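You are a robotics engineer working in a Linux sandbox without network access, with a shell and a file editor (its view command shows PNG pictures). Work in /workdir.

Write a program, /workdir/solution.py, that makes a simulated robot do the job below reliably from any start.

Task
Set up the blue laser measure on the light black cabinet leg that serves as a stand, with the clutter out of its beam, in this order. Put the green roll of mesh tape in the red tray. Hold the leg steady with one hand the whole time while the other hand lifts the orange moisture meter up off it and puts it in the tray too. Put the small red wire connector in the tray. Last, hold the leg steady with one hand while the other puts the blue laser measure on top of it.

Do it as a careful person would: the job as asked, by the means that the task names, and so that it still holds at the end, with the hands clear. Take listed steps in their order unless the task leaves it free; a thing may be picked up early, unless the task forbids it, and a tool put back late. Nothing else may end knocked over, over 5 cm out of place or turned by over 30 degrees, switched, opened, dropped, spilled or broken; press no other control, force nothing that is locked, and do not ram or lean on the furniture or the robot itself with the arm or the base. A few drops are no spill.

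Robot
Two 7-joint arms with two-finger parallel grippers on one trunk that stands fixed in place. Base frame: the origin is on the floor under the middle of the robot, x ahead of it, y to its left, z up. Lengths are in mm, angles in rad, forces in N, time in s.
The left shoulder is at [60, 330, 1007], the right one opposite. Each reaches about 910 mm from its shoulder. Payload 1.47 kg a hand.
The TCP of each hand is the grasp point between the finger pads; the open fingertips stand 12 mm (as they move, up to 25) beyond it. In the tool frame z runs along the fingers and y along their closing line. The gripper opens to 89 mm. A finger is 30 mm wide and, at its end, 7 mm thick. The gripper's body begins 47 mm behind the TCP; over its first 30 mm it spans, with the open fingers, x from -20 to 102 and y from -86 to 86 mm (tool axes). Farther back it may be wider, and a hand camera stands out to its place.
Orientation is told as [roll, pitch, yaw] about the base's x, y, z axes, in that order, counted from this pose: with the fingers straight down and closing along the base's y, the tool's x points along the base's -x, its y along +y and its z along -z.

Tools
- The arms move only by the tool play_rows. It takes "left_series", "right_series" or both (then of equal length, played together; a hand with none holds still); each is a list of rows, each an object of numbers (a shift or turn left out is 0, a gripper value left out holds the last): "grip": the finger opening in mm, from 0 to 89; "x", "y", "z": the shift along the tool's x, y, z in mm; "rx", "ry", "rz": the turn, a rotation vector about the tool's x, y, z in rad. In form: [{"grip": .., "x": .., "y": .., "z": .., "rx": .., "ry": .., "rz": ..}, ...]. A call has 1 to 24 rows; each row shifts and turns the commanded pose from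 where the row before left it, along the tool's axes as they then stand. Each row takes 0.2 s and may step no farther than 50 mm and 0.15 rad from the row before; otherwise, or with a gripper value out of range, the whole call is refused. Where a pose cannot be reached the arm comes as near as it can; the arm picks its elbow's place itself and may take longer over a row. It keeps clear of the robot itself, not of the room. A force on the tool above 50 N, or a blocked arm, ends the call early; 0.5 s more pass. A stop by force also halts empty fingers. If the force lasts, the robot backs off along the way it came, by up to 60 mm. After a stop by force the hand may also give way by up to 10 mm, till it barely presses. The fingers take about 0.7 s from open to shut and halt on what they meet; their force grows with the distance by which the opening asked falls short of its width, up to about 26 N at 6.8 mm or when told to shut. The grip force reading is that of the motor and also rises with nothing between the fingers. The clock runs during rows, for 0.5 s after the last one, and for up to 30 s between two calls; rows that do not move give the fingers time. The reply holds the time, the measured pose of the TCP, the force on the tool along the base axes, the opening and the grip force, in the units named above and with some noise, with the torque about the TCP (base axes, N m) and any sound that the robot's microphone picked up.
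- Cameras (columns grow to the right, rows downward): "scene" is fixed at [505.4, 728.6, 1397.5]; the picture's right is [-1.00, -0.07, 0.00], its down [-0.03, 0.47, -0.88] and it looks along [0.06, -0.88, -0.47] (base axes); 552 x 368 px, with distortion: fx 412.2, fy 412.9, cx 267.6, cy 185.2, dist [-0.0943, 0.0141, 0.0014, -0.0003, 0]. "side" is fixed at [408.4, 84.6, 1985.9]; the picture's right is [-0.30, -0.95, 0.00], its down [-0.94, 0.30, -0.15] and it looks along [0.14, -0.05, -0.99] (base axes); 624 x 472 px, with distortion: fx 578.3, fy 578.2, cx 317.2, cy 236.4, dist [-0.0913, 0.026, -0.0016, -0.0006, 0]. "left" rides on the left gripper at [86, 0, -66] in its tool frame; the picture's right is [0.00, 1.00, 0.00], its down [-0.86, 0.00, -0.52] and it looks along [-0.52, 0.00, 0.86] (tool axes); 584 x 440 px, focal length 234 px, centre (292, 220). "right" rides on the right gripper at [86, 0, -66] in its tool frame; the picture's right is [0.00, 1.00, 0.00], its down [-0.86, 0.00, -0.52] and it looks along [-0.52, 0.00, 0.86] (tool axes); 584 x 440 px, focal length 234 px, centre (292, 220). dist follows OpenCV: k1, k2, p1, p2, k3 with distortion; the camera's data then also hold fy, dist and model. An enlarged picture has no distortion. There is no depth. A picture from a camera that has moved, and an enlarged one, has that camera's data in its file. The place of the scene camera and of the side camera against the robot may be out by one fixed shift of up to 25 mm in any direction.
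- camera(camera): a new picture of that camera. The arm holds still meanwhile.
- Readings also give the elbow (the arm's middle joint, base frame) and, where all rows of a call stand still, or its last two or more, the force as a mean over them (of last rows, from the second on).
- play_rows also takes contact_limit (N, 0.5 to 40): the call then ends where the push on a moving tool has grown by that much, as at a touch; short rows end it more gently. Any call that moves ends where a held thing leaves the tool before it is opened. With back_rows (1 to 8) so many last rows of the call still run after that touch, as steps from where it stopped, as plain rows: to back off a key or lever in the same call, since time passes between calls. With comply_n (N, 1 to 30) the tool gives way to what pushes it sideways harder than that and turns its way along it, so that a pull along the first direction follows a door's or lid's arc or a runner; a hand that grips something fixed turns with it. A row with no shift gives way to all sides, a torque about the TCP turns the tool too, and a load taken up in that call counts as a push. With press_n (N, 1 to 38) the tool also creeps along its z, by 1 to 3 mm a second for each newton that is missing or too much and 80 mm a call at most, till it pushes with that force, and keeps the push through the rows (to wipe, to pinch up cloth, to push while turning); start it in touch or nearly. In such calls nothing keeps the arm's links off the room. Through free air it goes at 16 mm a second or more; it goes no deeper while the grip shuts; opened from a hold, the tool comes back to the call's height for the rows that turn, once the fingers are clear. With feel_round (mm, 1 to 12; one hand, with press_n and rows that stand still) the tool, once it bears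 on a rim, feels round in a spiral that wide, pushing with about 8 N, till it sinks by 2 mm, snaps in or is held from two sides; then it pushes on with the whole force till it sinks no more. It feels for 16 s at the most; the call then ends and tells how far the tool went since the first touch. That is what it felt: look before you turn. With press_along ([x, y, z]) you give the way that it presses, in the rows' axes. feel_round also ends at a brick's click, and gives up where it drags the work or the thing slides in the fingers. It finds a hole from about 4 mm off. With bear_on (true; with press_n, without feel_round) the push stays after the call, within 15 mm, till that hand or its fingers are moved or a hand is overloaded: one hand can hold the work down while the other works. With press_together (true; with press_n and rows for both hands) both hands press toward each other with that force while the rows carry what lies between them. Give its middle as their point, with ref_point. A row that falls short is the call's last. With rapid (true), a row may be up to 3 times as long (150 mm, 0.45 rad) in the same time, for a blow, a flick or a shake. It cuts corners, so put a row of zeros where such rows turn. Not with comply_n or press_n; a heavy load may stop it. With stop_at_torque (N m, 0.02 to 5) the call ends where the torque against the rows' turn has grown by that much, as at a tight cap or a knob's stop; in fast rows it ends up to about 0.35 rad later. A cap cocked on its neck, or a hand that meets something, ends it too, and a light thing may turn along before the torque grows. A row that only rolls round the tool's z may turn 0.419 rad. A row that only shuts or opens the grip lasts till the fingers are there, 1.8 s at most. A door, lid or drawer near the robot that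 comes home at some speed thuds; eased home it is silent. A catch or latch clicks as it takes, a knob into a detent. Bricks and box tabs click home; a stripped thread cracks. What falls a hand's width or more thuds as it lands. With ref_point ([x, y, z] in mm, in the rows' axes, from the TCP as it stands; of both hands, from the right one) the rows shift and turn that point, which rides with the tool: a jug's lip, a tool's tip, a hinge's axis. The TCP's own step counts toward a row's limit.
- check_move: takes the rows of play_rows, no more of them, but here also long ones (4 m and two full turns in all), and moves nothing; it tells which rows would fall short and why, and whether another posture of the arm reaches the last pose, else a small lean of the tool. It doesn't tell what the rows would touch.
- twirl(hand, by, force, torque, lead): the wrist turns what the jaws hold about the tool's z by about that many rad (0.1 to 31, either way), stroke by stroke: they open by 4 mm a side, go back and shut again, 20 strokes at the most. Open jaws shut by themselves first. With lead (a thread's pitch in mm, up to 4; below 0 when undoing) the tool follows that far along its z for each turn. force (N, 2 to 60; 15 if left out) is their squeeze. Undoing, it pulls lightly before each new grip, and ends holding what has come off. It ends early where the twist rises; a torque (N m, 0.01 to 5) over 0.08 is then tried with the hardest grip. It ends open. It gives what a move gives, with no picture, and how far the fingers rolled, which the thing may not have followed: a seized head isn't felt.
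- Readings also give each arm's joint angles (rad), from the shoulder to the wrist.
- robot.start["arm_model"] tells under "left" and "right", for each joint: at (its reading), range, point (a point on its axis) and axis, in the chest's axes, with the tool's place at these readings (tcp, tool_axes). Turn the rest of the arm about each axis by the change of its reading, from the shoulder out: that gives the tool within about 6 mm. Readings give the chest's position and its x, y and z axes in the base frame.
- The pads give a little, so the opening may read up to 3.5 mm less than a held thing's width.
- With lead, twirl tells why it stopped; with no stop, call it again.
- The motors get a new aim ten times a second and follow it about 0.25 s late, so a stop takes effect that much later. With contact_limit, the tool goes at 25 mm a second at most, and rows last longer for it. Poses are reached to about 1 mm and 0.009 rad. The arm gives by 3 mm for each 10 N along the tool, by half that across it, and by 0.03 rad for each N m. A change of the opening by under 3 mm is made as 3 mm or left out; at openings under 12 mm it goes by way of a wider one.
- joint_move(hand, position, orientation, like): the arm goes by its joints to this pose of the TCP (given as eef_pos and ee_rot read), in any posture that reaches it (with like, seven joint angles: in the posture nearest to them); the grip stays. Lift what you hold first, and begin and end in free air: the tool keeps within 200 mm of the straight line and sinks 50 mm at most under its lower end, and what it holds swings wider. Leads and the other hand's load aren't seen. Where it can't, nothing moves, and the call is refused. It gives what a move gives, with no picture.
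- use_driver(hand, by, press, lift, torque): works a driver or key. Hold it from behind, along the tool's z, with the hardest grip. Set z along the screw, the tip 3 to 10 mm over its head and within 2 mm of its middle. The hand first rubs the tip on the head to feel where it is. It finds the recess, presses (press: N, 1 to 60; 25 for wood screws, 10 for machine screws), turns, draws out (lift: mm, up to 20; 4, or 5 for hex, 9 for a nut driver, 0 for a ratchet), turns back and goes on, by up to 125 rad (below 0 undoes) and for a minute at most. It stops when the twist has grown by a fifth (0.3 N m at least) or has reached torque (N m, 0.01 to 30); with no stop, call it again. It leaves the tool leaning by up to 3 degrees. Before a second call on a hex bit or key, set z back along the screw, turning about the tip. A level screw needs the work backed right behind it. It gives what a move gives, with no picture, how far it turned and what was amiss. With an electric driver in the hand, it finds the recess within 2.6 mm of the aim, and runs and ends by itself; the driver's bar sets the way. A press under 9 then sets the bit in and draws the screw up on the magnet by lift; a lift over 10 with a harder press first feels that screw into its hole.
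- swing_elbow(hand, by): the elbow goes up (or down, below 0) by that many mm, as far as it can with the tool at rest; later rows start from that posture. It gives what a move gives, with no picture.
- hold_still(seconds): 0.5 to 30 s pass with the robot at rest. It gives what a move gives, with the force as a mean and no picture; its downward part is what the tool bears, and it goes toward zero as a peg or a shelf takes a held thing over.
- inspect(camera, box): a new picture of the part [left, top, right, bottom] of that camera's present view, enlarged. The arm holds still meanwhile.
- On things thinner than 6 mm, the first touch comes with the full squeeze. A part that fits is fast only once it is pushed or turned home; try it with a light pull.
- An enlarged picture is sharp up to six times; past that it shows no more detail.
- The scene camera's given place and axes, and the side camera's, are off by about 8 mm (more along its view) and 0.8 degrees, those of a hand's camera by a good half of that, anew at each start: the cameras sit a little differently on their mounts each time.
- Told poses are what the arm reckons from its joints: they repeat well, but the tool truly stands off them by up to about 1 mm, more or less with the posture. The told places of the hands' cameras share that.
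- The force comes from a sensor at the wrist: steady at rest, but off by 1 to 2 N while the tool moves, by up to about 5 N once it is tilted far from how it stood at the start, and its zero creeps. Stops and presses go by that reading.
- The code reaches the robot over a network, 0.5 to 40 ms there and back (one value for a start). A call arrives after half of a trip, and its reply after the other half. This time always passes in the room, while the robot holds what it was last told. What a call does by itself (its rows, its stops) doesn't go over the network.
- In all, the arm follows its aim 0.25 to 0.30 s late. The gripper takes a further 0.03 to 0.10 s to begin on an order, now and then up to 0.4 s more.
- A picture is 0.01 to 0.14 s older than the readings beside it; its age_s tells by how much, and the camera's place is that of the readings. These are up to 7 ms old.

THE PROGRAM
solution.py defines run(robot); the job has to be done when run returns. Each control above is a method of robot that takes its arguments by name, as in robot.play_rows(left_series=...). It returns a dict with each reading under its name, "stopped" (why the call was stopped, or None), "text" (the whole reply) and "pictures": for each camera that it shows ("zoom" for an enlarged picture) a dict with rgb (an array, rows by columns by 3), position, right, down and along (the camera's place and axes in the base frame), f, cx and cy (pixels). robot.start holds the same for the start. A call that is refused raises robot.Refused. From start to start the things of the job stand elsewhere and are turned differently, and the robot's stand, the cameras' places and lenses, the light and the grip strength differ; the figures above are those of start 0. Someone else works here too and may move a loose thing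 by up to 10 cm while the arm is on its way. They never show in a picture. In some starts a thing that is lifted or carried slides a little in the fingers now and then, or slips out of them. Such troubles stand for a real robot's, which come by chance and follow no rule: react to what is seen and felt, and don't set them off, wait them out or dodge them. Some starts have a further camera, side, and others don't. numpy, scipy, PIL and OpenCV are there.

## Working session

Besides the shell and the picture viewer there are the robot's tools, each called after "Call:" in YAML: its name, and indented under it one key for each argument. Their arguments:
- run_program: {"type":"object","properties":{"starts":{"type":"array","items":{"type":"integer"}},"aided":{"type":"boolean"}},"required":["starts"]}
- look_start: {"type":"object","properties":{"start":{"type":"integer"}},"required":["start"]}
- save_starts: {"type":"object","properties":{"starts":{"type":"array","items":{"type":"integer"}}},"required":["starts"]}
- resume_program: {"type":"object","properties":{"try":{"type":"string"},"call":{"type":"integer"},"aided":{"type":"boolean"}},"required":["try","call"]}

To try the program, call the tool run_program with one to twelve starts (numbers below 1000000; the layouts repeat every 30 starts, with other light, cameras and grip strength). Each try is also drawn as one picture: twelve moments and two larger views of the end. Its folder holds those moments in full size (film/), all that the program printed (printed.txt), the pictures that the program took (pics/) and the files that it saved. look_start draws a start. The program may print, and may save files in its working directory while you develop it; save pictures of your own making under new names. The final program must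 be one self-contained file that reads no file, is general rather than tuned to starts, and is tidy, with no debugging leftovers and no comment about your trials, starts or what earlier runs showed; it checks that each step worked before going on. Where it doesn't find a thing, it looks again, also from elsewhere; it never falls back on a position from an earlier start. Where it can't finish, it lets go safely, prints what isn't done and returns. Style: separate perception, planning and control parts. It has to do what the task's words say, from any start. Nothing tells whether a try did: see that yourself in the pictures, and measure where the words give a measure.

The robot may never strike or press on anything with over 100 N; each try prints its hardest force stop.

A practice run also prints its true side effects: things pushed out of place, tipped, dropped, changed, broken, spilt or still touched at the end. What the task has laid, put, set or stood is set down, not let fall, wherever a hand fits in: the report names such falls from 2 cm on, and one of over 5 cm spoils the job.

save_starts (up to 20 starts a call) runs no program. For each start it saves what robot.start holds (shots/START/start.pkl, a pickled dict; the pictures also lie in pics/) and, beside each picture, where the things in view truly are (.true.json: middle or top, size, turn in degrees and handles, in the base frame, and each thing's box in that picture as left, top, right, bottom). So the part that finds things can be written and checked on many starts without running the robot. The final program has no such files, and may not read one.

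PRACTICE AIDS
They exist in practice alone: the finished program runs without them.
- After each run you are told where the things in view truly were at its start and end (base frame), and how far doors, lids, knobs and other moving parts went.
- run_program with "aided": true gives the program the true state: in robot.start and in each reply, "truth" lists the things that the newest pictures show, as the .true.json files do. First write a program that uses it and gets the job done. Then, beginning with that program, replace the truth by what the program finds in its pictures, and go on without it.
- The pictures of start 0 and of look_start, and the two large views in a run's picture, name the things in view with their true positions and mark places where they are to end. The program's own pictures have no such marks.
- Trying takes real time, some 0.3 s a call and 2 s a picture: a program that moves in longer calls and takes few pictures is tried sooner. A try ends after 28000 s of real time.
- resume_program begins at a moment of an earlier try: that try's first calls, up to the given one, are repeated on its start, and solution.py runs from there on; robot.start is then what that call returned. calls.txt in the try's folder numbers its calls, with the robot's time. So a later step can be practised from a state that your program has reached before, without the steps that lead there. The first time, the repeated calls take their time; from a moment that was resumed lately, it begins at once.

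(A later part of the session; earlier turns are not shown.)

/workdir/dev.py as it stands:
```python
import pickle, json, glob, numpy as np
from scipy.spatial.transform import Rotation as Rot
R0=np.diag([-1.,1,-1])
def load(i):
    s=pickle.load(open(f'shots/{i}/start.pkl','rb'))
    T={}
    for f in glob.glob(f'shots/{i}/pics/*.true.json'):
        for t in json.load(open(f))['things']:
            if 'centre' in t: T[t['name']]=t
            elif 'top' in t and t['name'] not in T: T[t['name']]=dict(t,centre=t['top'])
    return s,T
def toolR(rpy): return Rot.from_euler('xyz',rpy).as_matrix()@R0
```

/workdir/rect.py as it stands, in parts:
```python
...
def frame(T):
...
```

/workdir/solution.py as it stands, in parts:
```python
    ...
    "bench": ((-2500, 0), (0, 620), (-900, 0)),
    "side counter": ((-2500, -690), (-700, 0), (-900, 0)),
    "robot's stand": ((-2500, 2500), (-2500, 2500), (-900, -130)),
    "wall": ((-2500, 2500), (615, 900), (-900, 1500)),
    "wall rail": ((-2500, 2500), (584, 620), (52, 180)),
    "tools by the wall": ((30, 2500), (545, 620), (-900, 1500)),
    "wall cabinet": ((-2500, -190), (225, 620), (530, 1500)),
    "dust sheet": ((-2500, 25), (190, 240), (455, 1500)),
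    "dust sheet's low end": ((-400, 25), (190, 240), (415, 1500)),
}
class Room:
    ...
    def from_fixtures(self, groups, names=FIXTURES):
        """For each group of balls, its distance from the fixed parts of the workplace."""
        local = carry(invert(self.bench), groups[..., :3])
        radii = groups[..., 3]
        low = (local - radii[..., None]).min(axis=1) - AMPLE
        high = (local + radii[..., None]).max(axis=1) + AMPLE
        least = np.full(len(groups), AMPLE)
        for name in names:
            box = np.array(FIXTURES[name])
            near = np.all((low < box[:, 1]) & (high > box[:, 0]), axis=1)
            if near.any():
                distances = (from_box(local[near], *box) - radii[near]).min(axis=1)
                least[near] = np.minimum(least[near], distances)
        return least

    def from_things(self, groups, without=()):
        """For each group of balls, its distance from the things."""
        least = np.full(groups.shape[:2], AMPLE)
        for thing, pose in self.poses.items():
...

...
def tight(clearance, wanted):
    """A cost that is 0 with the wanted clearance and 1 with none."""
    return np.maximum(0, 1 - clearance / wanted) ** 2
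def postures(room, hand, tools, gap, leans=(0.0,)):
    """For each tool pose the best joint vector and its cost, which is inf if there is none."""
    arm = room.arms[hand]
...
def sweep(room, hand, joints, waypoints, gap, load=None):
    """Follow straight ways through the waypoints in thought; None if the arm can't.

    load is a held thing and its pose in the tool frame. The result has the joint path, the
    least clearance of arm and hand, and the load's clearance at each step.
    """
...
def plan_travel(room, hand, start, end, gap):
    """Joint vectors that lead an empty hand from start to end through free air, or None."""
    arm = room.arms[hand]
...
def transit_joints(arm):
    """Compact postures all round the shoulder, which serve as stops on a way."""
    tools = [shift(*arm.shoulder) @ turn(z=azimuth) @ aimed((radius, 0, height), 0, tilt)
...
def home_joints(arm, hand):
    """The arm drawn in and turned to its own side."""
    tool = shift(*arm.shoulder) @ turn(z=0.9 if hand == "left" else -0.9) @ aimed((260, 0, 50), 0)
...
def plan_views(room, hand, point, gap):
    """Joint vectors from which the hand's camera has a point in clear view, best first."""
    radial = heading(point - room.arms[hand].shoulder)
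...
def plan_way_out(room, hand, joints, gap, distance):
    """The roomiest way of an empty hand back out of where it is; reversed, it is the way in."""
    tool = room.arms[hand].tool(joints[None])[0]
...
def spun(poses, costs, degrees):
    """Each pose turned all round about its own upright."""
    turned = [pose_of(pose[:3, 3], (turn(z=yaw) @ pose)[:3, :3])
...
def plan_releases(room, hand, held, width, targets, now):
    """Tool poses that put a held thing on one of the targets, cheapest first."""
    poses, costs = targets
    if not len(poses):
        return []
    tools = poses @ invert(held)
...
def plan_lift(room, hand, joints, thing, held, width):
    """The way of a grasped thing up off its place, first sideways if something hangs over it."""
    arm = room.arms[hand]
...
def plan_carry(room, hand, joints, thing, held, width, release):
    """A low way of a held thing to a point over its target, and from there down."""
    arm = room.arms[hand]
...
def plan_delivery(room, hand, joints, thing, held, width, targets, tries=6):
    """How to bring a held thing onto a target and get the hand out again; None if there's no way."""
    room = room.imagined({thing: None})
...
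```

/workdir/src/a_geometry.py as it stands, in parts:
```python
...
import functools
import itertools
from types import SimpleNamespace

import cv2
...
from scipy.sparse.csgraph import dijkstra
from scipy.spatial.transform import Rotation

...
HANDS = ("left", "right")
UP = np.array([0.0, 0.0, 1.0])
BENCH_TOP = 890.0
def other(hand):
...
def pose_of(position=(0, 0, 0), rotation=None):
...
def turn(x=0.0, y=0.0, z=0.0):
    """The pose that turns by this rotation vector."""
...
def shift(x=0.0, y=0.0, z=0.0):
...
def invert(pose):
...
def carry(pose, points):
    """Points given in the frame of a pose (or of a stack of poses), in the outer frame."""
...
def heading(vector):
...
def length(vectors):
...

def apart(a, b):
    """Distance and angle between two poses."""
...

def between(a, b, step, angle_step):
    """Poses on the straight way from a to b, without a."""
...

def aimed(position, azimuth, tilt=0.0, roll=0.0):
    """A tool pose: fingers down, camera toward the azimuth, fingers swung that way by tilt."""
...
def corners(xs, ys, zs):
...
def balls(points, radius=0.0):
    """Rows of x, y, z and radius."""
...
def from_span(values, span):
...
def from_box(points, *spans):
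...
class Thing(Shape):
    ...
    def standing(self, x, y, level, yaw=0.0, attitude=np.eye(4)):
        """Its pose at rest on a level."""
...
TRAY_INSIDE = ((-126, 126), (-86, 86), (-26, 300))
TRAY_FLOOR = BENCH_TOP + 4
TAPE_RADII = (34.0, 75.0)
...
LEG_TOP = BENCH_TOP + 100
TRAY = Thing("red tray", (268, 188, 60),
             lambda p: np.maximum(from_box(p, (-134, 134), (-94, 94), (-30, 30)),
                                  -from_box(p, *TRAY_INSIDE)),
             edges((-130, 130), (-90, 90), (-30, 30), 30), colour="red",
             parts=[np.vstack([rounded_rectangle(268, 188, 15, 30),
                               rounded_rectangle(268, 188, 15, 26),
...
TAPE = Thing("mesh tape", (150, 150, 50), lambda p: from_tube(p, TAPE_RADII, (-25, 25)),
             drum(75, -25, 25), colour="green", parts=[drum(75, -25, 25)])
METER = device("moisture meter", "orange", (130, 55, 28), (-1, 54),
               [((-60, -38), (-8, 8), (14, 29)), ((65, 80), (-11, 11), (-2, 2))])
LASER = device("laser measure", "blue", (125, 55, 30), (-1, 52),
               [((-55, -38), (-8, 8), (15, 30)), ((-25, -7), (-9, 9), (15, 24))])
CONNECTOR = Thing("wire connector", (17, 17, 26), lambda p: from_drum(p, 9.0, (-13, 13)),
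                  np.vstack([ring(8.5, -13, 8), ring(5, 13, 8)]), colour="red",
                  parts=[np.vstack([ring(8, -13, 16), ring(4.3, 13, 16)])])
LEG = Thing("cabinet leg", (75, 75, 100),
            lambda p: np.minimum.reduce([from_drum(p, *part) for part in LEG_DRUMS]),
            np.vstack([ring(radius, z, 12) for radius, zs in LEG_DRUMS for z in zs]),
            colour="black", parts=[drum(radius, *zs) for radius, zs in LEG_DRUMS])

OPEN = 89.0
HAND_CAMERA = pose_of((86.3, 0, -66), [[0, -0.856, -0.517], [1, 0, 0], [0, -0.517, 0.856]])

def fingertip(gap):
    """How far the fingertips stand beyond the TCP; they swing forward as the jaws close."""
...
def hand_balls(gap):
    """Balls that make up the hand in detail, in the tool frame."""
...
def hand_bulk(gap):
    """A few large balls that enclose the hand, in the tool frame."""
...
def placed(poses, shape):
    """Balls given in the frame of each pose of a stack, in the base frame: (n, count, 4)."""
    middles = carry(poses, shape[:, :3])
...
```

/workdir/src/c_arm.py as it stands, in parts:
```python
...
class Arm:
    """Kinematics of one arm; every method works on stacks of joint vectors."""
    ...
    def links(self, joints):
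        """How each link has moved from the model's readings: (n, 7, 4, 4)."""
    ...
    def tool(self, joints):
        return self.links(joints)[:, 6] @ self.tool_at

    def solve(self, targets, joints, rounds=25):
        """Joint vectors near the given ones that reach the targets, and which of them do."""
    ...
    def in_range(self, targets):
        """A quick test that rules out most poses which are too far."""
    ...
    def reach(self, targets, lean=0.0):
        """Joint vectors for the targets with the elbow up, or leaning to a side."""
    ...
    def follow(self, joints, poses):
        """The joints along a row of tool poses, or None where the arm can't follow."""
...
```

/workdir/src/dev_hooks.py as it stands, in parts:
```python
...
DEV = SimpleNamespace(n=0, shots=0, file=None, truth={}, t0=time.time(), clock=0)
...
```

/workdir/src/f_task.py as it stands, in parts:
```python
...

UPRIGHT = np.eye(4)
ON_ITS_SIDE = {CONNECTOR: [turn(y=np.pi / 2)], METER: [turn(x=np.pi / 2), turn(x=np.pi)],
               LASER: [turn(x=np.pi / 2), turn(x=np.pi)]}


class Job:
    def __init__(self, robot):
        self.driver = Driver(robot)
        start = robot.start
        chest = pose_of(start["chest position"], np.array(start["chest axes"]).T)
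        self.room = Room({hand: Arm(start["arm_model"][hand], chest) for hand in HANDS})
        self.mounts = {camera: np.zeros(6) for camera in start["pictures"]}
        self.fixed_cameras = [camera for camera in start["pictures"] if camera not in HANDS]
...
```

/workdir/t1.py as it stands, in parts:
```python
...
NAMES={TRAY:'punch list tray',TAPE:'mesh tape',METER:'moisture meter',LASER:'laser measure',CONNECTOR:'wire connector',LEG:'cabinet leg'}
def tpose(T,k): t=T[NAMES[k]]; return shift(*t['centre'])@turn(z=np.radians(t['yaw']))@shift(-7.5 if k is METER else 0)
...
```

View /workdir/v/a.jpg

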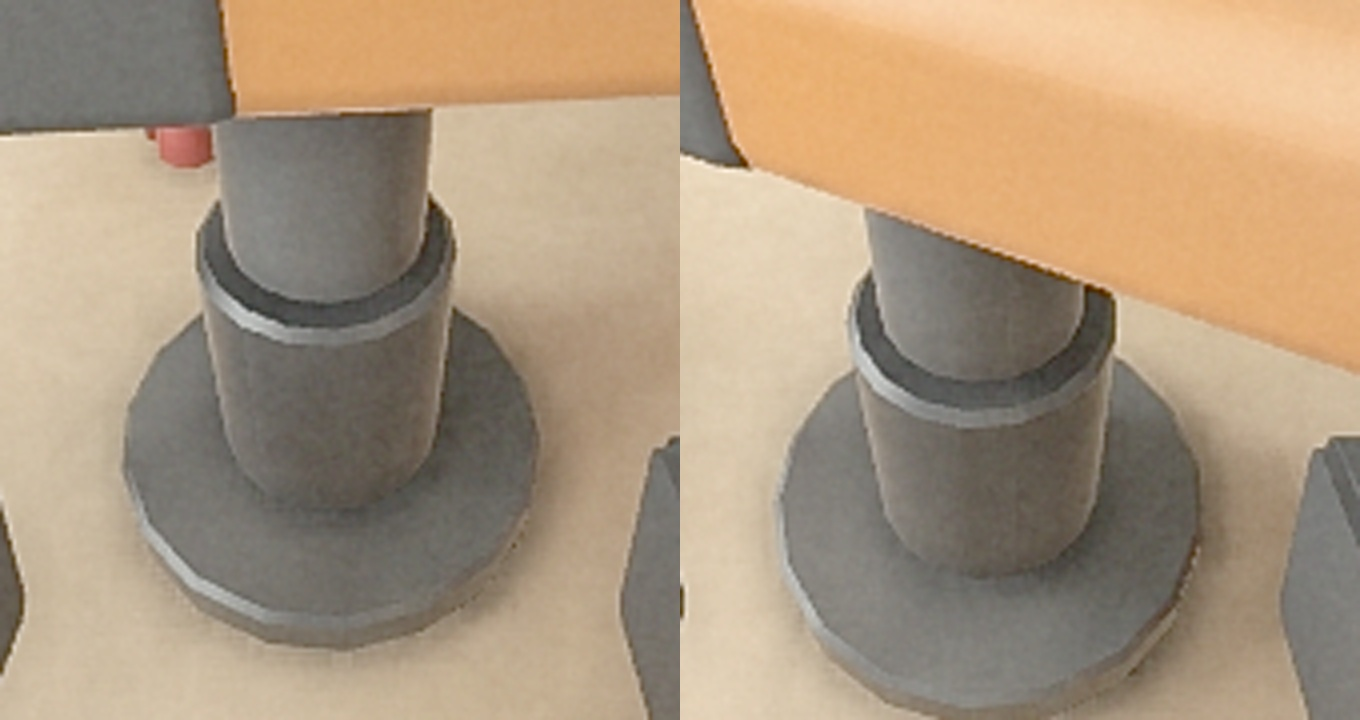

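```bash
cd /workdir && cp src/d_plan.py v/d_plan_old.py && cat > src/d_plan.py <<'EOF'


# Clearances are measured up to this much; hands keep this much more from each other.
AMPLE = 25.0
BETWEEN_ARMS = 6.0

# Fixed parts of the workplace, as boxes in the frame of the bench's free front corner.
FIXTURES = {
    "bench": ((-2500, 0), (0, 620), (-900, 0)),
    "side counter": ((-2500, -690), (-700, 0), (-900, 0)),
    "robot's stand": ((-2500, 2500), (-2500, 2500), (-900, -130)),
    "wall": ((-2500, 2500), (615, 900), (-900, 1500)),
    "wall rail": ((-2500, 2500), (584, 620), (52, 180)),
    "tools by the wall": ((30, 2500), (545, 620), (-900, 1500)),
    "wall cabinet": ((-2500, -190), (225, 620), (530, 1500)),
    "dust sheet": ((-2500, 25), (190, 240), (455, 1500)),
    "dust sheet's low end": ((-400, 25), (190, 240), (415, 1500)),
}


class Room:
    """What is known to stand where: the bench, the things, each arm's joints and opening."""

    def __init__(self, arms):
        self.arms = arms
        self.bench = None
        self.poses = {}
        self.stances = {}

    def imagined(self, poses=(), stances=()):
        """A copy in which arms or things stand elsewhere (things also nowhere, with None)."""
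        room = Room(self.arms)
        room.bench = self.bench
        room.poses = {thing: pose for thing, pose in {**self.poses, **dict(poses)}.items()
                      if pose is not None}
        room.stances = {**self.stances, **dict(stances)}
        return room

    def body(self, hand, model=hand_bulk):
        """Balls round an arm and its hand as they stand."""
        arm, (joints, gap) = self.arms[hand], self.stances[hand]
        return np.vstack([arm.balls(joints[None])[0], placed(arm.tool(joints), model(round(gap)))])

    def over_bench(self, points, margin=0.0):
        local = carry(invert(self.bench), points)
        return np.maximum(from_span(local[..., 0], FIXTURES["bench"][0]),
                          from_span(local[..., 1], FIXTURES["bench"][1])) < -margin

    def from_fixtures(self, groups):
        """For each group of balls, its distance from the fixed parts of the workplace."""
        local = carry(invert(self.bench), groups[..., :3])
        radii = groups[..., 3]
        low = (local - radii[..., None]).min(axis=1) - AMPLE
        high = (local + radii[..., None]).max(axis=1) + AMPLE
        least = np.full(len(groups), AMPLE)
        for box in map(np.array, FIXTURES.values()):
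            near = np.all((low < box[:, 1]) & (high > box[:, 0]), axis=1)
            if near.any():
                distances = (from_box(local[near], *box) - radii[near]).min(axis=1)
                least[near] = np.minimum(least[near], distances)
        return least

    def from_things(self, groups):
        """For each group of balls, its distance from the things."""
        least = np.full(groups.shape[:2], AMPLE)
        for thing, pose in self.poses.items():
            near = length(groups[..., :3] - pose[:3, 3]) - groups[..., 3] < thing.radius + AMPLE
            close = groups[near]
            if len(close):
                distances = thing.distance(carry(invert(pose), close[:, :3])) - close[:, 3]
                least[near] = np.minimum(least[near], distances)
        return least.min(axis=1)


def from_balls(groups, others):
    """For each ball of an array, its distance from the nearest of some others."""
    flat = groups.reshape(-1, 4)
    spans = (cdist(flat[:, :3], others[:, :3]) - others[:, 3]).min(axis=1) - flat[:, 3]
    return spans.reshape(groups.shape[:-1])


def tight(clearance, wanted):
    """A cost that is 0 with the wanted clearance and 1 with none."""
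    return np.maximum(0, 1 - clearance / wanted) ** 2


def cheapest(options):
    return min(filter(None, options), key=lambda option: option.cost, default=None)


def by_cost(options):
    return sorted(options, key=lambda option: option.cost)


class Workspace:
    """The room as one arm meets it, with the other arm standing in it."""

    def __init__(self, room, hand):
        self.room, self.hand, self.arm = room, hand, room.arms[hand]
        column = room.arms[other(hand)].column()
        self.coarse = np.vstack([column, room.body(other(hand))])
        self.fine = np.vstack([column, room.body(other(hand), hand_balls)])

    def imagined(self, poses):
        return Workspace(self.room.imagined(poses), self.hand)

    def inward(self, point):
        """The level direction from a point toward the shoulder."""
        return unit((self.arm.shoulder - point) * [1, 1, 0])

    def from_other_arm(self, groups):
        least = from_balls(groups, self.coarse)
        close = least < AMPLE
        if close.any():
            least[close] = from_balls(groups[close], self.fine)
        return least.min(axis=1) - BETWEEN_ARMS

    def from_all(self, groups):
        return np.minimum.reduce([self.room.from_fixtures(groups), self.room.from_things(groups),
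                                  self.from_other_arm(groups)])

    def load_clearance(self, thing, poses):
        return self.from_all(placed(poses, balls(thing.skin)))

    def hand_clearance(self, tools, gap):
        least = self.from_all(placed(tools, hand_bulk(round(gap))))
        close = least < 16
        if close.any():
            least[close] = self.from_all(placed(tools[close], hand_balls(round(gap))))
        return least

    def arm_clearance(self, joints, gap):
        """How far the arm keeps from everything, and its hand from its own upper arm."""
        limbs = self.arm.balls(joints)
        tip = np.concatenate([limbs[:, 8:], placed(self.arm.tool(joints), hand_bulk(round(gap)))], 1)
        spans = length(tip[:, :, None, :3] - limbs[:, None, :3, :3])
        upper = (spans - tip[:, :, None, 3] - limbs[:, None, :3, 3]).min(axis=(1, 2))
        return np.minimum.reduce([self.from_all(limbs) - 4, upper - 10,
                                  from_balls(tip, self.arm.column()).min(axis=1) - 10])

    def clearance(self, joints, gap):
        return np.minimum(self.hand_clearance(self.arm.tool(joints), gap),
                          self.arm_clearance(joints, gap))

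    def postures(self, tools, gap, leans=(0.0,)):
        """For each tool pose the best joint vector and its cost, which is inf if there is none."""
        best, costs = np.zeros((len(tools), 7)), np.full(len(tools), np.inf)
        near = np.flatnonzero(self.arm.in_range(tools))
        for lean in leans if len(near) else ():
            joints, reached = self.arm.reach(tools[near], lean)
            if reached.any():
                index, joints = near[reached], joints[reached]
                clearance = self.arm_clearance(joints, gap)
                cost = self.arm.strain(joints) + tight(clearance, 20) + 0.1 * abs(lean)
                better = (clearance > 1) & (cost < costs[index])
                best[index[better]], costs[index[better]] = joints[better], cost[better]
        return best, costs

    def sweep(self, joints, waypoints, gap):
        """Follow straight ways through the waypoints in thought; None if the arm can't.

        The result has the joints and the tool poses on the way, and the least clearance.
        """
        poses = subdivided([self.arm.tool(joints)] + waypoints, 30, 0.15)
        path = self.arm.follow(joints, poses) if self.arm.in_range(poses[1:]).all() else None
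        if path is None:
            return None
        tools = subdivided(poses, 8, 0.06)
        clearance = min(self.hand_clearance(tools, gap).min(), self.arm_clearance(path, gap).min())
        return SimpleNamespace(path=path, tools=tools, waypoints=waypoints, clearance=clearance)


# ---- Ways of an empty hand -----------------------------------------------------------

def home_joints(arm, hand):
    """The arm drawn in and turned to its own side."""
    side = turn(z=0.9 if hand == "left" else -0.9)
    return arm.reach((shift(*arm.shoulder) @ side @ aimed((260, 0, 50), 0))[None])[0][0]


@functools.lru_cache(maxsize=None)
def transit_joints(arm):
    """Compact postures all round the shoulder, which serve as stops on a way."""
    forms = ((230, 50, 0), (300, 25, 0.15), (400, 50, 0.6), (520, 65, 0.95))
    tools = [shift(*arm.shoulder) @ turn(z=azimuth) @ aimed((radius, 0, height), 0, tilt)
             for azimuth in np.arange(-1.5, 1.6, 0.3) for radius, height, tilt in forms]
    joints, reached = arm.reach(np.array(tools))
    return joints[reached]


def plan_travel(space, start, end, gap):
    """Joint vectors that lead an empty hand from start to end through free air, or None."""
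    arm = space.arm
    ends = np.array([start, end])
    tools = arm.tool(ends)
    slack = np.minimum(space.clearance(ends, gap) - 1.5, 12)

    def free(a, b):
        line = np.linspace(a, b, int(np.abs(b - a).max() / 0.035) + 2)
        places = arm.tool(line)[:, :3, 3]
        needed = np.minimum(12, (slack + 0.08 * length(places[:, None] - tools[:, :3, 3])).min(1))
        straight = np.linspace(places[0], places[-1], len(line))
        return (length(places - straight).max() < 170
                and places[:, 2].min() > min(places[0, 2], places[-1, 2]) - 35
                and np.all(space.clearance(line, gap) > needed))

    if free(start, end):
        return [end]
    stops = list(transit_joints(arm))
    for joints, tool in zip(ends, tools):
        backs = [shift(*(way * space.inward(tool[:3, 3]) + rise * UP)) @ tool
                 for way in (0, 80, 180) for rise in (-30, 0, 50, 110)]
        backs += [tool @ shift(z=-way) for way in (60, 130)]
        solved, reached = arm.solve(np.array(backs), np.tile(joints, (len(backs), 1)))
        stops += list(solved[reached])
    stops = np.array(stops)
    stops = np.vstack([ends, stops[space.clearance(stops, gap) > 12]])
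    spans = length((stops[:, None] - stops) * [1, 1, 0.7, 0.7, 0.4, 0.5, 0.2]) ** 1.3 + 0.4
    checked = set()
    for _ in range(600):
        total, before = dijkstra(spans, indices=1, return_predecessors=True)
        if not np.isfinite(total[0]):
            break
        route = [0]
        while route[-1] != 1:
            route.append(before[route[-1]])
        for a, b in zip(route, route[1:]):
            if (a, b) not in checked and not free(stops[a], stops[b]):
                spans[a, b] = spans[b, a] = 0
                break
            checked.add((a, b))
        else:
            return list(stops[route[1:]])
    return None


def plan_way_out(space, joints, gap, distance):
    """The roomiest way of an empty hand back out of where it is; reversed, it is the way in."""
    tool = space.arm.tool(joints)
    back = -tool[:3, 2]
    level = unit((back if abs(back[2]) < 0.99 else -tool[:3, 0]) * [1, 1, 0])
    ways = [[distance * back], [30 * UP, 30 * UP + (distance - 30) * back],
            [0.5 * distance * back, 0.5 * distance * (back + level)],
            [45 * UP, 45 * UP + (distance - 45) * level],
            [distance * (0.95 * level + 0.3 * UP)], [distance * level], [0.6 * distance * back]]
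    found = []
    for rank, way in enumerate(ways):
        result = space.sweep(joints, [shift(*step) @ tool for step in way], gap)
        if result is not None and result.clearance > 0.5:
            end = space.clearance(result.path[-1:], gap)[0]
            result.cost = 0.05 * rank + 0.5 * tight(result.clearance, 6) + tight(end, 15)
            found.append(result)
            if cheapest(found).cost < 0.05 * (rank + 3):
                break
    return cheapest(found)


def plan_views(space, point):
    """Joint vectors from which the hand's camera has a point in clear view, best first."""
    radial = heading(point - space.arm.shoulder)
    sight = HAND_CAMERA[:3, :3] @ [0, -0.12, 1.0]
    sides, tilts, distances = corners(np.radians([0, -30, 30, -60, 60, -90, 90]),
                                      np.radians([20, 35, 50, 65]), (230, 300, 380)).T
    tools = np.array([aimed(point, radial + side, tilt) @ shift(*-(HAND_CAMERA[:3, 3] + far * sight))
                      for side, tilt, far in zip(sides, tilts, distances)])
    joints, strain = space.postures(tools, OPEN)
    costs = strain + 0.1 * np.abs(sides) + (tilts - 0.5) ** 2 + distances / 300
    usable = np.isfinite(strain) & (space.hand_clearance(tools, OPEN) > 15)
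    return by_cost(SimpleNamespace(joints=joints[k], azimuth=radial + sides[k], cost=costs[k])
                   for k in np.flatnonzero(usable))


# ---- Grasps --------------------------------------------------------------------------

def pad_points(gap):
    return corners(np.linspace(-13.5, 13.5, 10), (0,), fingertip(gap) - 2 - np.arange(1.5, 39, 3))


def pinch(tilt, depth, width):
    """The tool pose whose pads reach this deep below the origin, centred on it.

    Also gives how far the sunk part of the pads spreads to either side.
    """
    pad = carry(aimed((0, 0, 0), 0, tilt), pad_points(width))
    level = pad[:, 2].min() - 1.5 + depth
    sunk = pad[pad[:, 2] < level, 0]
    middle, spread = (sunk.max() + sunk.min()) / 2, np.ptp(sunk) / 2 + 1.5
    return aimed((-middle, 0, -level), 0, tilt), spread


def device_grasps(thing, pose):
    """Pinches across a device, from above or slanting along it: (kind, tool, width, cost)."""
    attitude = resting_attitude(thing, pose)
    _, width, height = np.abs(attitude[:3, :3] @ thing.size)
    for end, tilt, back, deep in itertools.product(
            (0, np.pi), np.radians([0, 12, 24, 34, 43, 52, 60]), (-22, 0, 14, 28, 40, 50), (0, 1)):
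        depth = 24 if deep else 17 + 3 * (tilt > 0.5)
        grip = (invert(attitude) @ turn(z=end) @ shift(-back, 0, height / 2)
                @ pinch(tilt, depth, width)[0])
        pad = carry(grip, pad_points(width))
        touching = np.all(np.abs(pad) < thing.size / 2 - 3, axis=1)
        if touching.sum() >= 20:
            lever = abs(pad[touching, 0].mean())
            cost = 0.3 * tilt ** 2 + (lever / 55) ** 2 + 18 / touching.sum()
            yield (end, tilt, back, deep), pose @ grip, width, cost


def tape_grasps(thing, pose):
    """Pinches of the roll's wall, with one finger in the hole: (kind, tool, width, cost)."""
    inner, outer = TAPE_RADII
    upright = pose @ invert(resting_attitude(thing, pose))
    for side, tilt, depth in itertools.product(
            (-1, 1), np.radians([0, 12, 24, 32, 40, 52]), (22, 30, 38)):
        grip, spread = pinch(tilt, depth, 45)
        if spread < 25:
            wall = np.sqrt(inner ** 2 - spread ** 2)
            grip = shift(0, side * (outer + wall) / 2, thing.size[2] / 2) @ grip
            for azimuth in np.radians(np.arange(0, 360, 15)):
                yield ((side, tilt, depth), upright @ turn(z=azimuth) @ grip, outer - wall,
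                       2.5 * tilt ** 2 + 15 / depth)


def connector_grasps(thing, pose):
    """Pinches across the connector, upright or lying: (kind, tool, width, cost)."""
    lying = abs(pose[2, 2]) < 0.7
    azimuths = (heading(pose[:, 2]) + np.radians([-20, 0, 20, 160, 180, 200]) if lying
                else np.radians(np.arange(0, 360, 20)))
    top = thing.size[0 if lying else 2] / 2
    for tilt, spare in itertools.product(np.radians([0, 15, 30, 42, 52]), (5.5, 9)):
        depth = 2 * top - spare
        grip = shift(z=top) @ pinch(tilt, depth, 15)[0]
        for azimuth in azimuths:
            tool = shift(*pose[:3, 3]) @ turn(z=azimuth) @ grip
            yield ((tilt, spare, lying * azimuth), tool, 15.0,
                   tilt ** 2 + 8 / depth + lying * abs(tool[:3, 1] @ pose[:3, 2]))


GRASPS = {TAPE: tape_grasps, METER: device_grasps, LASER: device_grasps,
          CONNECTOR: connector_grasps}


def plan_grasps(space, thing):
    """Grasps of a thing where it lies that the hand can take, cheapest first."""
    pose = space.room.poses[thing]
    kinds, *columns = zip(*GRASPS[thing](thing, pose))
    tools, widths, costs = map(np.array, columns)
    widths = np.round(widths)
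    near = space.arm.in_range(tools)
    openings, fits = np.zeros(len(tools)), np.full(len(tools), np.inf)
    around = space.imagined({thing: None})
    for width in np.unique(widths[near]):
        index = np.flatnonzero(near & (widths == width))
        shut = around.hand_clearance(tools[index], width)
        for spare in (28, 20, 12):
            clearance = space.hand_clearance(tools[index], width + spare)
            fit = np.where((clearance > 2) & (shut > 1.5), tight(clearance, 7) + 4 / spare, np.inf)
            better = fit < fits[index]
            openings[index[better]], fits[index[better]] = width + spare, fit[better]
    index = np.flatnonzero(np.isfinite(fits))
    joints, strain = space.postures(tools[index], OPEN, leans=(0.0, -0.7, 0.7))
    return by_cost(SimpleNamespace(hand=space.hand, kind=kinds[k], tool=tools[k], joints=joints[n],
                                   width=widths[k], opening=openings[k],
                                   held=invert(tools[k]) @ pose, cost=costs[k] + fits[k] + strain[n])
                   for n, k in enumerate(index) if np.isfinite(strain[n]))


LEG_WIDTH = 37.0
LEG_OPENING = 78.0


def plan_holds(space):
    """Grasps of the leg's column from the side, near the fingertips; a few for each azimuth."""
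    x, y, _ = space.room.poses[LEG][:3, 3]
    azimuths, slopes, heights = corners(np.radians(np.arange(0, 360, 8)),
                                        np.radians([11, 15, 19, 24, 30, 38]), (30, 36, 42, 48)).T
    tools = np.array([aimed((x, y, BENCH_TOP + height), azimuth, np.pi / 2 - slope) @ shift(z=-13)
                      for azimuth, slope, height in zip(azimuths, slopes, heights)])
    index = np.flatnonzero(space.arm.in_range(tools))
    if not len(index):
        return []
    clearance = np.minimum(space.hand_clearance(tools[index], LEG_OPENING),
                           space.hand_clearance(tools[index], LEG_WIDTH + 16))
    index, clearance = index[clearance > 3], clearance[clearance > 3]
    joints, strain = space.postures(tools[index], LEG_WIDTH, leans=(0.0, -0.6, 0.6, -1.2, 1.2))
    costs = strain + tight(clearance, 8) + slopes[index] + (heights[index] - 30) / 80
    holds = by_cost(SimpleNamespace(hand=space.hand, tool=tools[k], joints=joints[n], cost=costs[n],
                                    width=LEG_WIDTH, opening=LEG_OPENING, azimuth=azimuths[k])
                    for n, k in enumerate(index) if np.isfinite(costs[n]))
    return thinned(holds, lambda hold: hold.azimuth, 3)


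def thinned(options, key, count):
    """The first few options for each value of a key."""
    seen = Counter()
    return [option for option in options
            if seen.update([key(option)]) or seen[key(option)] <= count]


# ---- Places to set things down: stacks of poses, and their costs ---------------------

def spun(poses, costs, degrees):
    """Each pose turned all round about its own upright."""
    turned = [pose_of(pose[:3, 3], (turn(z=yaw) @ pose)[:3, :3])
              for pose in poses for yaw in np.radians(np.arange(0, 360, degrees))]
    return np.array(turned).reshape(-1, 4, 4), np.repeat(costs, 360 // degrees)


def tray_targets(room, thing, attitude, ends=(-1, 1)):
    """Poses on the tray's free floor; the tape goes to an end, to leave room for the rest."""
    tray = room.poses[TRAY]
    yaws = (0,) if thing.round else np.radians([0, 82, 90, 98, 180, 262, 270, 278, 45, 135, 225, 315])
    if thing is TAPE:
        places = corners(np.outer(ends, (41, 45)).ravel(), (0, -5, 5), (0,))
    else:
        places = corners(np.arange(-108, 109, 3 if thing is METER else 6), np.arange(-66, 67, 6), (0,))
    poses = np.array([tray @ turn(z=yaw) @ attitude for yaw in yaws] * len(places))
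    poses[:, :3, 3] = np.repeat(carry(tray, places), len(yaws), axis=0)
    poses[:, 2, 3] = thing.standing(0, 0, TRAY_FLOOR, 0, attitude)[2, 3]
    skins = placed(shift(z=12) @ poses, balls(thing.skin))
    inside = from_box(carry(invert(tray), skins[..., :3]), *TRAY_INSIDE).max(axis=1) < -2.5
    poses, skins = poses[inside], skins[inside]
    clearance = room.imagined({thing: None}).from_things(skins)
    costs = tight(clearance, 10 if thing is not CONNECTOR else AMPLE)
    if thing is TAPE:
        costs += (45 - np.abs(carry(invert(tray), poses[:, :3, 3])[:, 0])) / 8
    index = np.flatnonzero(clearance > 2.5)
    index = index[np.argsort(costs[index], kind="stable")]
    if thing is CONNECTOR:
        index = thinned(index, lambda k: tuple(np.round(poses[k, :2, 3] / 25)), 1)[:24]
    poses, costs = poses[index[:160]], costs[index[:160]]
    return spun(poses, costs, 20) if thing.round else (poses, costs)


def leg_targets(room, thing, attitude):
    """Poses on top of the leg, which suit an upright thing only."""
    x, y, _ = room.poses[LEG][:3, 3]
    return spun([thing.standing(x, y, LEG_TOP)] * int(attitude[2, 2] > 0.9), [0.0], 10)


def plan_releases(space, held, width, targets, now):
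    """Tool poses that put a held thing on one of the targets, cheapest first.

    Where the hand doesn't fit in all the way, it lets go a few mm short.
    """
    poses, costs = targets
    tools = poses @ invert(held)
    index = np.flatnonzero(space.arm.in_range(tools))
    releases = []
    for short in (0, 5, 10, 15):
        if not len(index) or len(releases) > 8:
            break
        lifted = shift(z=short) @ tools[index]
        clearance = space.hand_clearance(lifted, width + 8)
        kept = np.flatnonzero(clearance > 1.5)
        if not len(kept):
            continue
        cost = (costs[index[kept]] + short / 6 + 1.5 * tight(clearance[kept], 8)
                + 0.1 * apart(lifted[kept], now)[1])
        order = np.argsort(cost)[:100]
        _, strain = space.postures(lifted[kept[order]], width)
        releases += [SimpleNamespace(tool=lifted[kept[k]], target=poses[index[kept[k]]],
                                     short=short, cost=cost[k] + strain[n])
                     for n, k in enumerate(order) if np.isfinite(strain[n])]
        index = np.delete(index, kept)
    return by_cost(releases)


# ---- Moving a thing ------------------------------------------------------------------

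def plan_lift(space, joints, thing, held, width):
    """The way of a grasped thing up off its place, first sideways if something hangs over it."""
    tool = space.arm.tool(joints)
    inward, front = space.inward(tool[:3, 3]), -space.room.bench[:3, 1]
    ways = [[12 * UP], [12 * UP + 12 * inward], [2 * UP + 2 * inward, 10 * UP + 30 * inward]]
    ways += [[1.5 * UP, 1.5 * UP + way * front, 12 * UP + (way + 4) * front] for way in (14, 28, 42)]
    for way in ways:
        result = space.sweep(joints, [shift(*step) @ tool for step in way], width)
        if result is not None and result.clearance > 0:
            load = space.load_clearance(thing, result.tools @ held)
            above = placed(shift(z=25) @ result.tools[-1:] @ held, balls(thing.skin))
            if (load.min() > min(load[0], 0) - 2 and load[-1] > min(load[0] + 2, 5)
                    and space.room.from_fixtures(above)[0] > 8):
                return result
    return None


def plan_carry(space, joints, thing, held, width, release):
    """A low way of a held thing to a point over its target, and from there down."""
    tool = space.arm.tool(joints)
    foot = carry(tool @ held, thing.skin)[:, 2].min()
    goal_foot = carry(release.tool @ held, thing.skin)[:, 2].min()
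    drops = np.arange(14, 110, 4.0)
    clear = space.load_clearance(thing, np.array([shift(z=z) for z in drops]) @ release.tool @ held)
    lowest = goal_foot + drops[np.argmax(clear > 12)]
    levels = np.unique(np.maximum(BENCH_TOP + np.array([20, 72, 84, 112, 145]), lowest))
    inward = space.inward((tool[:3, 3] + release.tool[:3, 3]) / 2)
    first = space.load_clearance(thing, (tool @ held)[None])[0]
    found = []
    for level, drawn, aside, late in itertools.product(levels, (0, 40), (0, 90, -90), (0, 1)):
        start = shift(*(max(level - foot, 0) * UP + drawn * inward)) @ tool
        over = shift(z=level - goal_foot) @ release.tool
        halfway = shift(*(aside * inward)) @ blend(start, over, 0.5)
        halfway[2, 3] = max(start[2, 3], over[2, 3]) if late else halfway[2, 3]
        waypoints = [start, halfway, over]
        load = space.load_clearance(thing, subdivided([tool] + waypoints, 15, 0.15) @ held)
        if (load.min() < min(8, first - 1.5)
                or not space.room.over_bench((halfway @ held)[None, :3, 3], 20)[0]):
            continue
        result = space.sweep(joints, waypoints + [release.tool], width)
        if result is None or result.clearance < 0.5:
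            continue
        over_steps = len(subdivided([tool] + waypoints, 8, 0.06))
        passing = space.hand_clearance(result.tools[3:over_steps], width).min()
        result.cost = (tight(passing, 12) + 0.5 * tight(result.clearance, 6)
                       + 0.3 * tight(load.min(), 12) + (abs(aside) + drawn + level - BENCH_TOP) / 400
                       + 0.3 * space.arm.strain(result.path).max())
        found.append(result)
        if passing > 8 or len(found) == 4:
            break
    return cheapest(found)


def plan_delivery(space, joints, thing, held, width, targets, tries=6):
    """How to bring a held thing onto a target and get the hand out again; None if there's no way."""
    tried = []
    for release in plan_releases(space, held, width, targets, space.arm.tool(joints)):
        if any(np.all(np.less(apart(release.tool, tool), (25, 0.3))) for tool in tried):
            continue
        if len(tried) == tries:
            break
        tried.append(release.tool)
        release.carry = plan_carry(space, joints, thing, held, width, release)
        if release.carry is None:
            continue
        after = space.imagined({thing: release.target})
        for spare in (22, 14, 8):
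            release.opening = width + spare
            release.way_out = plan_way_out(after, release.carry.path[-1], release.opening, 70)
            if release.way_out is not None and (spare == 8 or release.way_out.clearance > 2.5):
                release.cost += release.carry.cost + release.way_out.cost
                return release
    return None


def plan_options(space, thing, targets):
    """Grasps from which a target can be reached, each with its releases, cheapest first."""
    bare = space.imagined({thing: None})
    options, known = [], {}
    for grasp in thinned(plan_grasps(space, thing), lambda grasp: grasp.kind, 3)[:110]:
        if grasp.kind not in known:
            known[grasp.kind] = plan_releases(bare, grasp.held, grasp.width, targets, grasp.tool)
        releases = known[grasp.kind]
        if releases:
            options.append(SimpleNamespace(grasp=grasp, releases=releases,
                                           cost=grasp.cost + releases[0].cost))
    return by_cost(options)


def plan_move(space, thing, grasp, targets):
    """The whole way of a thing in this grasp: in, up, over, down and out; None if there's none."""
    bare = space.imagined({thing: None})
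    way_in = plan_way_out(space, grasp.joints, grasp.opening, 90)
    lift = way_in and plan_lift(bare, grasp.joints, thing, grasp.held, grasp.width)
    delivery = lift and plan_delivery(bare, lift.path[-1], thing, grasp.held, grasp.width,
                                      targets, tries=3)
    return delivery and SimpleNamespace(grasp=grasp, way_in=way_in, lift=lift, delivery=delivery,
                                        hold=None, cost=grasp.cost + way_in.cost + delivery.cost)


def first_few(plans, count, tries):
    """The cheapest of the first plans that work out."""
    return cheapest(itertools.islice(filter(None, itertools.islice(plans, tries)), count))


def plan_alone(space, thing, targets):
    """A move of a thing to a target by one hand, the other arm staying as it is."""
    return first_few((plan_move(space, thing, option.grasp, targets)
                      for option in plan_options(space, thing, targets)), 2, 14)


def pair_up(space, thing, options, holds):
    """Pairs of a grasp and a hold of the leg that leave each other room, cheapest first."""
    cases = [(option.grasp, release) for option in options for release in option.releases[:16]]
    costs = np.array([grasp.cost + release.cost for grasp, release in cases])

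    def taken_up(grasp, release, model):
        return np.vstack([placed(grasp.tool, model(round(grasp.opening))),
                          placed(release.tool, model(round(grasp.width + 14))),
                          placed(release.target, balls(thing.skin[::3]))])

    coarse = np.array([taken_up(grasp, release, hand_bulk) for grasp, release in cases])
    pairs = []
    for hold in holds:
        beside = Workspace(space.room.imagined(stances={hold.hand: (hold.joints, hold.width)}),
                           space.hand)
        hopes = from_balls(coarse, beside.coarse).min(axis=1) + 8 - BETWEEN_ARMS
        index = np.argsort(costs + 2.5 * tight(hopes, 30))[:12]
        index = index[hopes[index] > 0]
        if len(index):
            spare = beside.from_other_arm(np.array([taken_up(*cases[k], hand_balls) for k in index]))
            pairs += [SimpleNamespace(grasp=cases[k][0], hold=hold, space=beside, spare=gap,
                                      cost=costs[k] + hold.cost + 2.5 * tight(gap, 30))
                      for k, gap in zip(index, spare) if gap > 3]
    pairs = thinned(by_cost(pairs), lambda pair: (pair.grasp.kind, pair.hold.azimuth), 1)
    return thinned(thinned(pairs, lambda pair: pair.grasp.kind, 2), lambda pair: pair.hold.azimuth, 5)


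def plan_steadied(space, thing, targets):
    """A move of a thing by one hand, together with a hold of the leg by the other."""
    holder = Workspace(space.room, other(space.hand))

    def worked_out(pair):
        hold = pair.hold
        hold.way_in = plan_way_out(holder, hold.joints, hold.opening, 90)
        if hold.way_in is None or hold.way_in.clearance < 2:
            return None
        plan = plan_move(pair.space, thing, pair.grasp, targets)
        if plan:
            plan.hold = hold
            plan.spare = pair.spare  #DEV
            plan.cost += hold.cost + hold.way_in.cost + 2.5 * tight(pair.spare, 30)
        return plan

    options = plan_options(space, thing, targets)
    holds = options and plan_holds(holder)
    return first_few(map(worked_out, pair_up(space, thing, options, holds)), 2, 16) if holds else None
EOF
python - <<'EOF'
p='/workdir/src/a_geometry.py'; s=open(p).read()
s=s.replace("import itertools\n","import itertools\nfrom collections import Counter\n").replace("from scipy.spatial.transform","from scipy.spatial.distance import cdist\nfrom scipy.spatial.transform")
a=s.index("def between("); b=s.index("def aimed(")
s=s[:a]+'''def blend(a, b, share):
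    """The pose that lies this share of the straight way from a to b."""
    spin = cv2.Rodrigues(a[:3, :3].T @ b[:3, :3])[0].ravel()
    return shift(*(share * (b - a)[:3, 3])) @ a @ turn(*(share * spin))


def subdivided(poses, step, angle_step):
    """A stack of poses on the straight ways through the given ones, in steps of at most this."""
    steps = [poses[0]]
    for a, b in zip(poses, poses[1:]):
        distance, angle = apart(a, b)
        count = int(np.ceil(max(distance / step, angle / angle_step, 1e-6)))
        steps += [blend(a, b, k / count) for k in range(1, count + 1)]
    return np.array(steps)


'''+s[b:]
s=s.replace("def apart(a, b):","def unit(vector):\n    return vector / length(vector)\n\n\ndef apart(a, b):")
s=s.replace("OPEN = 89.0\n",'''UPRIGHT = np.eye(4)
ATTITUDES = {TAPE: [UPRIGHT], CONNECTOR: [UPRIGHT, turn(y=np.pi / 2)],
             **dict.fromkeys((METER, LASER), [turn(x=k * np.pi / 2) for k in (0, 1, -1, 2)])}


def resting_attitude(thing, pose):
    """Of the ways in which a thing can lie flat, the one nearest to a pose."""
    return max(ATTITUDES[thing], key=lambda attitude: attitude[2, :3] @ pose[2, :3])


OPEN = 89.0
''')
s=s.replace('"""Balls given in the frame of each pose of a stack, in the base frame: (n, count, 4)."""','"""Balls given in the frame of a pose (or of a stack of poses), in the outer frame."""')
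open(p,'w').write(s)
p='/workdir/src/c_arm.py'; s=open(p).read()
s=s.replace("        return self.links(joints)[:, 6] @ self.tool_at\n","        tools = self.links(np.atleast_2d(joints))[:, 6] @ self.tool_at\n        return tools if joints.ndim == 2 else tools[0]\n")
open(p,'w').write(s)
EOF
cat > t4.py <<'EOF'
from t1 import *
exec(open('src/c_arm.py').read()); exec(open('src/d_plan.py').read())
import sys,os
if os.path.exists('src/d_plan2.py'): exec(open('src/d_plan2.py').read())
BEN=pickle.load(open('bench.pkl','rb'))
def mkroom(i):
    s,T=load(i); chest=pose_of(s['chest position'],np.array(s['chest axes']).T)
    room=Room({h:Arm(s['arm_model'][h],chest) for h in HANDS})
    room.poses={k:tpose(T,k) for k in NAMES}; room.poses[TRAY][2,3]=920
    r=invert(room.poses[LEG])@BEN[i]; room.bench=room.poses[LEG]@shift(370,r[1,3],-50)
    for h in HANDS: room.stances[h]=(home_joints(room.arms[h],h),89)
    return s,room
def desc(p):
    if not p: return '-'
    g=p.grasp;d=p.delivery
    return '%s %.1f(g%.1f t%.0f x%.0f o%d|d%.1f sh%d cl%.0f)'%(g.hand[0],p.cost,g.cost,np.degrees(np.arccos(-g.tool[2,2])),length(g.held[:3,3]),g.opening-g.width,d.cost,d.short,d.carry.clearance)+(' H%.1f s%.0f sp%.0f'%(p.hold.cost,np.degrees(np.arcsin(-p.hold.tool[2,2])),p.spare) if p.hold else '')
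I=np.eye(4)
def best(f,room,k,T): return cheapest(f(Workspace(room,h),k,T) for h in HANDS)
if __name__=='__main__':
  for i in (map(int,sys.argv[2:]) if sys.argv[2:] else range(30)):
    s,room=mkroom(i); t0=time.time(); line=f'{i:2d}'; tray=room.poses[TRAY]
    sg=np.sign(tray[:3,0]@room.bench[:3,1])
    for e in (-1,1):
        if 'T' in sys.argv[1]: line+=' T%+d '%e+desc(best(plan_alone,room,TAPE,tray_targets(room,TAPE,I,(e*sg,))))
        r2=room.imagined({TAPE:tray@shift(45*e*sg,0,-1)})
        if 'M' in sys.argv[1]: line+=' M%+d '%e+desc(best(plan_steadied,r2,METER,tray_targets(r2,METER,I)))
        r2=r2.imagined({METER:tray@shift(-79*e*sg,0,-12)@turn(z=np.pi/2)})
        if 'C' in sys.argv[1]: line+=' C%+d '%e+desc(best(plan_alone,r2,CONNECTOR,tray_targets(r2,CONNECTOR,I)))
    r2=r2.imagined({CONNECTOR:None})
    if 'L' in sys.argv[1]: line+=' L '+desc(best(plan_steadied,r2,LASER,leg_targets(r2,LASER,I)))
    print(line,'%.0fs'%(time.time()-t0),flush=True)
EOF
cat > par.sh <<'EOF'
export OMP_NUM_THREADS=1
(python "$@" $(seq 0 2 29) > v/o1.txt 2>&1 & python "$@" $(seq 1 2 29) > v/o2.txt 2>&1; wait); sort -s -n -k1,1 v/o1.txt v/o2.txt
EOF
bash par.sh t4.py ML
```

```text
 0 M-1 r 4.2(g1.6 t34 x57 o28|d1.6 sh0 cl2) H0.6 s11 sp24 M+1 r 4.3(g1.6 t34 x57 o28|d1.7 sh0 cl2) H0.6 s11 sp24 L l 2.9(g1.0 t24 x45 o28|d0.5 sh0 cl11) H0.6 s19 sp14 17s
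 1 M-1 r 3.3(g1.2 t12 x46 o28|d1.3 sh0 cl3) H0.7 s11 sp34 M+1 r 2.9(g1.2 t12 x46 o28|d0.9 sh0 cl3) H0.7 s11 sp34 L - 26s
 2 M-1 r 4.8(g1.3 t12 x46 o28|d1.4 sh0 cl3) H0.7 s15 sp34 M+1 r 4.5(g1.3 t12 x46 o28|d1.1 sh0 cl3) H0.7 s15 sp34 L l 2.7(g1.2 t24 x45 o28|d0.5 sh0 cl14) H0.7 s11 sp20 29s
 3 M-1 r 3.8(g0.9 t24 x28 o28|d2.0 sh0 cl2) H0.7 s15 sp34 M+1 r 3.6(g1.3 t12 x46 o28|d1.2 sh0 cl3) H0.7 s15 sp32 L - 32s
 4 M-1 - M+1 r 8.2(g1.6 t34 x57 o28|d3.9 sh5 cl2) H0.6 s19 sp4 L - 18s
 5 M-1 r 4.4(g1.6 t34 x57 o28|d1.7 sh0 cl2) H0.7 s11 sp24 M+1 - L l 2.5(g1.0 t12 x44 o28|d0.3 sh0 cl16) H0.7 s11 sp16 22s
 6 M-1 r 3.4(g1.2 t12 x46 o28|d1.3 sh0 cl3) H0.7 s15 sp32 M+1 r 3.1(g1.2 t12 x46 o28|d0.9 sh0 cl3) H0.7 s15 sp32 L l 2.5(g0.8 t24 x34 o28|d0.3 sh0 cl16) H0.7 s11 sp14 34s
 7 M-1 - M+1 r 4.5(g1.6 t34 x57 o28|d1.8 sh0 cl2) H0.7 s11 sp24 L - 22s
 8 M-1 r 3.3(g1.5 t12 x56 o28|d1.0 sh0 cl3) H0.7 s15 sp36 M+1 r 3.4(g1.5 t12 x56 o28|d1.0 sh0 cl3) H0.7 s15 sp36 L - 18s
 9 M-1 r 3.6(g1.2 t12 x46 o28|d1.3 sh0 cl3) H0.7 s11 sp34 M+1 r 3.3(g1.2 t12 x46 o28|d0.9 sh0 cl3) H0.7 s11 sp34 L l 2.7(g1.1 t34 x45 o28|d0.6 sh0 cl16) H0.7 s11 sp21 26s
10 M-1 r 3.6(g1.6 t12 x56 o28|d1.0 sh0 cl3) H0.7 s15 sp37 M+1 r 3.3(g1.6 t12 x56 o28|d0.7 sh0 cl3) H0.7 s15 sp37 L - 16s
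11 M-1 r 4.4(g1.6 t34 x57 o28|d1.9 sh0 cl2) H0.7 s15 sp61 M+1 r 4.5(g1.6 t34 x57 o28|d2.0 sh0 cl2) H0.7 s15 sp61 L l 2.4(g0.9 t34 x34 o28|d0.4 sh0 cl16) H0.7 s11 sp19 19s
12 M-1 r 4.7(g1.6 t34 x57 o28|d1.8 sh0 cl2) H0.9 s19 sp23 M+1 r 5.5(g1.6 t34 x57 o28|d2.3 sh0 cl2) H0.8 s15 sp15 L l 2.2(g1.0 t24 x45 o28|d0.3 sh0 cl16) H0.7 s11 sp22 21s
13 M-1 r 3.7(g1.2 t12 x46 o28|d1.3 sh0 cl3) H0.7 s15 sp32 M+1 r 3.3(g1.2 t12 x46 o28|d1.0 sh0 cl3) H0.7 s15 sp32 L l 2.8(g1.1 t24 x45 o28|d0.6 sh0 cl16) H0.7 s15 sp18 25s
14 M-1 r 3.9(g1.5 t12 x56 o28|d1.2 sh0 cl2) H0.8 s19 sp35 M+1 r 3.9(g1.5 t12 x56 o28|d1.2 sh0 cl2) H0.8 s19 sp35 L l 2.8(g0.7 t12 x32 o28|d0.5 sh0 cl16) H0.7 s11 sp12 20s
15 M-1 r 4.0(g1.3 t12 x46 o28|d1.3 sh0 cl3) H0.7 s15 sp32 M+1 r 3.7(g1.3 t12 x46 o28|d1.1 sh0 cl3) H0.7 s15 sp32 L l 3.3(g1.4 t24 x55 o28|d1.0 sh0 cl5) H0.7 s11 sp21 20s
16 M-1 r 4.5(g1.6 t34 x57 o28|d1.9 sh0 cl2) H0.7 s15 sp61 M+1 r 4.4(g1.6 t34 x57 o28|d1.8 sh0 cl2) H0.7 s15 sp61 L - 19s
17 M-1 r 3.2(g1.2 t12 x46 o28|d1.3 sh0 cl3) H0.7 s15 sp32 M+1 r 2.8(g1.2 t12 x46 o28|d0.9 sh0 cl3) H0.7 s15 sp32 L l 2.7(g0.8 t34 x34 o28|d0.8 sh0 cl10) H0.7 s11 sp19 26s
18 M-1 - M+1 - L - 13s
19 M-1 r 4.4(g1.2 t12 x46 o28|d2.2 sh0 cl2) H0.7 s11 sp34 M+1 r 3.4(g1.2 t12 x46 o28|d1.2 sh0 cl3) H0.7 s11 sp34 L l 3.1(g1.1 t24 x45 o28|d0.6 sh0 cl16) H0.7 s19 sp14 22s
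20 M-1 r 3.0(g1.2 t12 x46 o28|d1.1 sh0 cl3) H0.7 s15 sp32 M+1 r 2.9(g1.2 t12 x46 o28|d1.0 sh0 cl3) H0.7 s15 sp32 L - 19s
21 M-1 r 3.4(g1.5 t12 x56 o28|d1.0 sh0 cl3) H0.8 s11 sp27 M+1 r 3.2(g1.5 t12 x56 o28|d0.9 sh0 cl3) H0.8 s11 sp27 L l 2.8(g0.8 t24 x34 o28|d0.5 sh0 cl16) H0.7 s11 sp14 30s
22 M-1 r 4.4(g1.6 t34 x57 o28|d1.9 sh0 cl2) H0.7 s19 sp42 M+1 r 4.5(g1.6 t34 x57 o28|d2.0 sh0 cl2) H0.7 s19 sp42 L l 4.9(g1.4 t34 x48 o28|d0.6 sh0 cl11) H0.9 s24 sp4 12s
23 M-1 - M+1 - L l 4.1(g1.1 t24 x45 o28|d0.7 sh0 cl13) H0.7 s24 sp7 12s
24 M-1 r 4.2(g1.6 t34 x57 o28|d1.7 sh0 cl2) H0.7 s15 sp61 M+1 r 6.6(g1.6 t34 x57 o28|d3.8 sh5 cl2) H0.6 s15 sp19 L - 15s
25 M-1 - M+1 - L - 1s
26 M-1 r 4.3(g1.6 t34 x57 o28|d1.8 sh0 cl2) H0.7 s19 sp42 M+1 - L l 3.1(g1.2 t43 x45 o28|d0.7 sh0 cl16) H0.7 s11 sp16 11s
27 M-1 r 4.4(g1.6 t34 x57 o28|d1.9 sh0 cl2) H0.7 s15 sp61 M+1 r 4.4(g1.6 t34 x57 o28|d1.8 sh0 cl2) H0.7 s15 sp61 L l 2.8(g1.2 t34 x45 o28|d0.6 sh0 cl16) H0.7 s11 sp22 17s
28 M-1 r 4.2(g1.7 t34 x57 o28|d1.5 sh0 cl2) H0.8 s11 sp57 M+1 r 4.3(g1.7 t34 x57 o28|d1.6 sh0 cl2) H0.8 s11 sp57 L - 18s
29 M-1 r 3.6(g1.2 t12 x46 o28|d1.3 sh0 cl3) H0.7 s15 sp32 M+1 r 3.6(g1.2 t12 x46 o28|d1.3 sh0 cl3) H0.7 s15 sp32 L - 23s
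```

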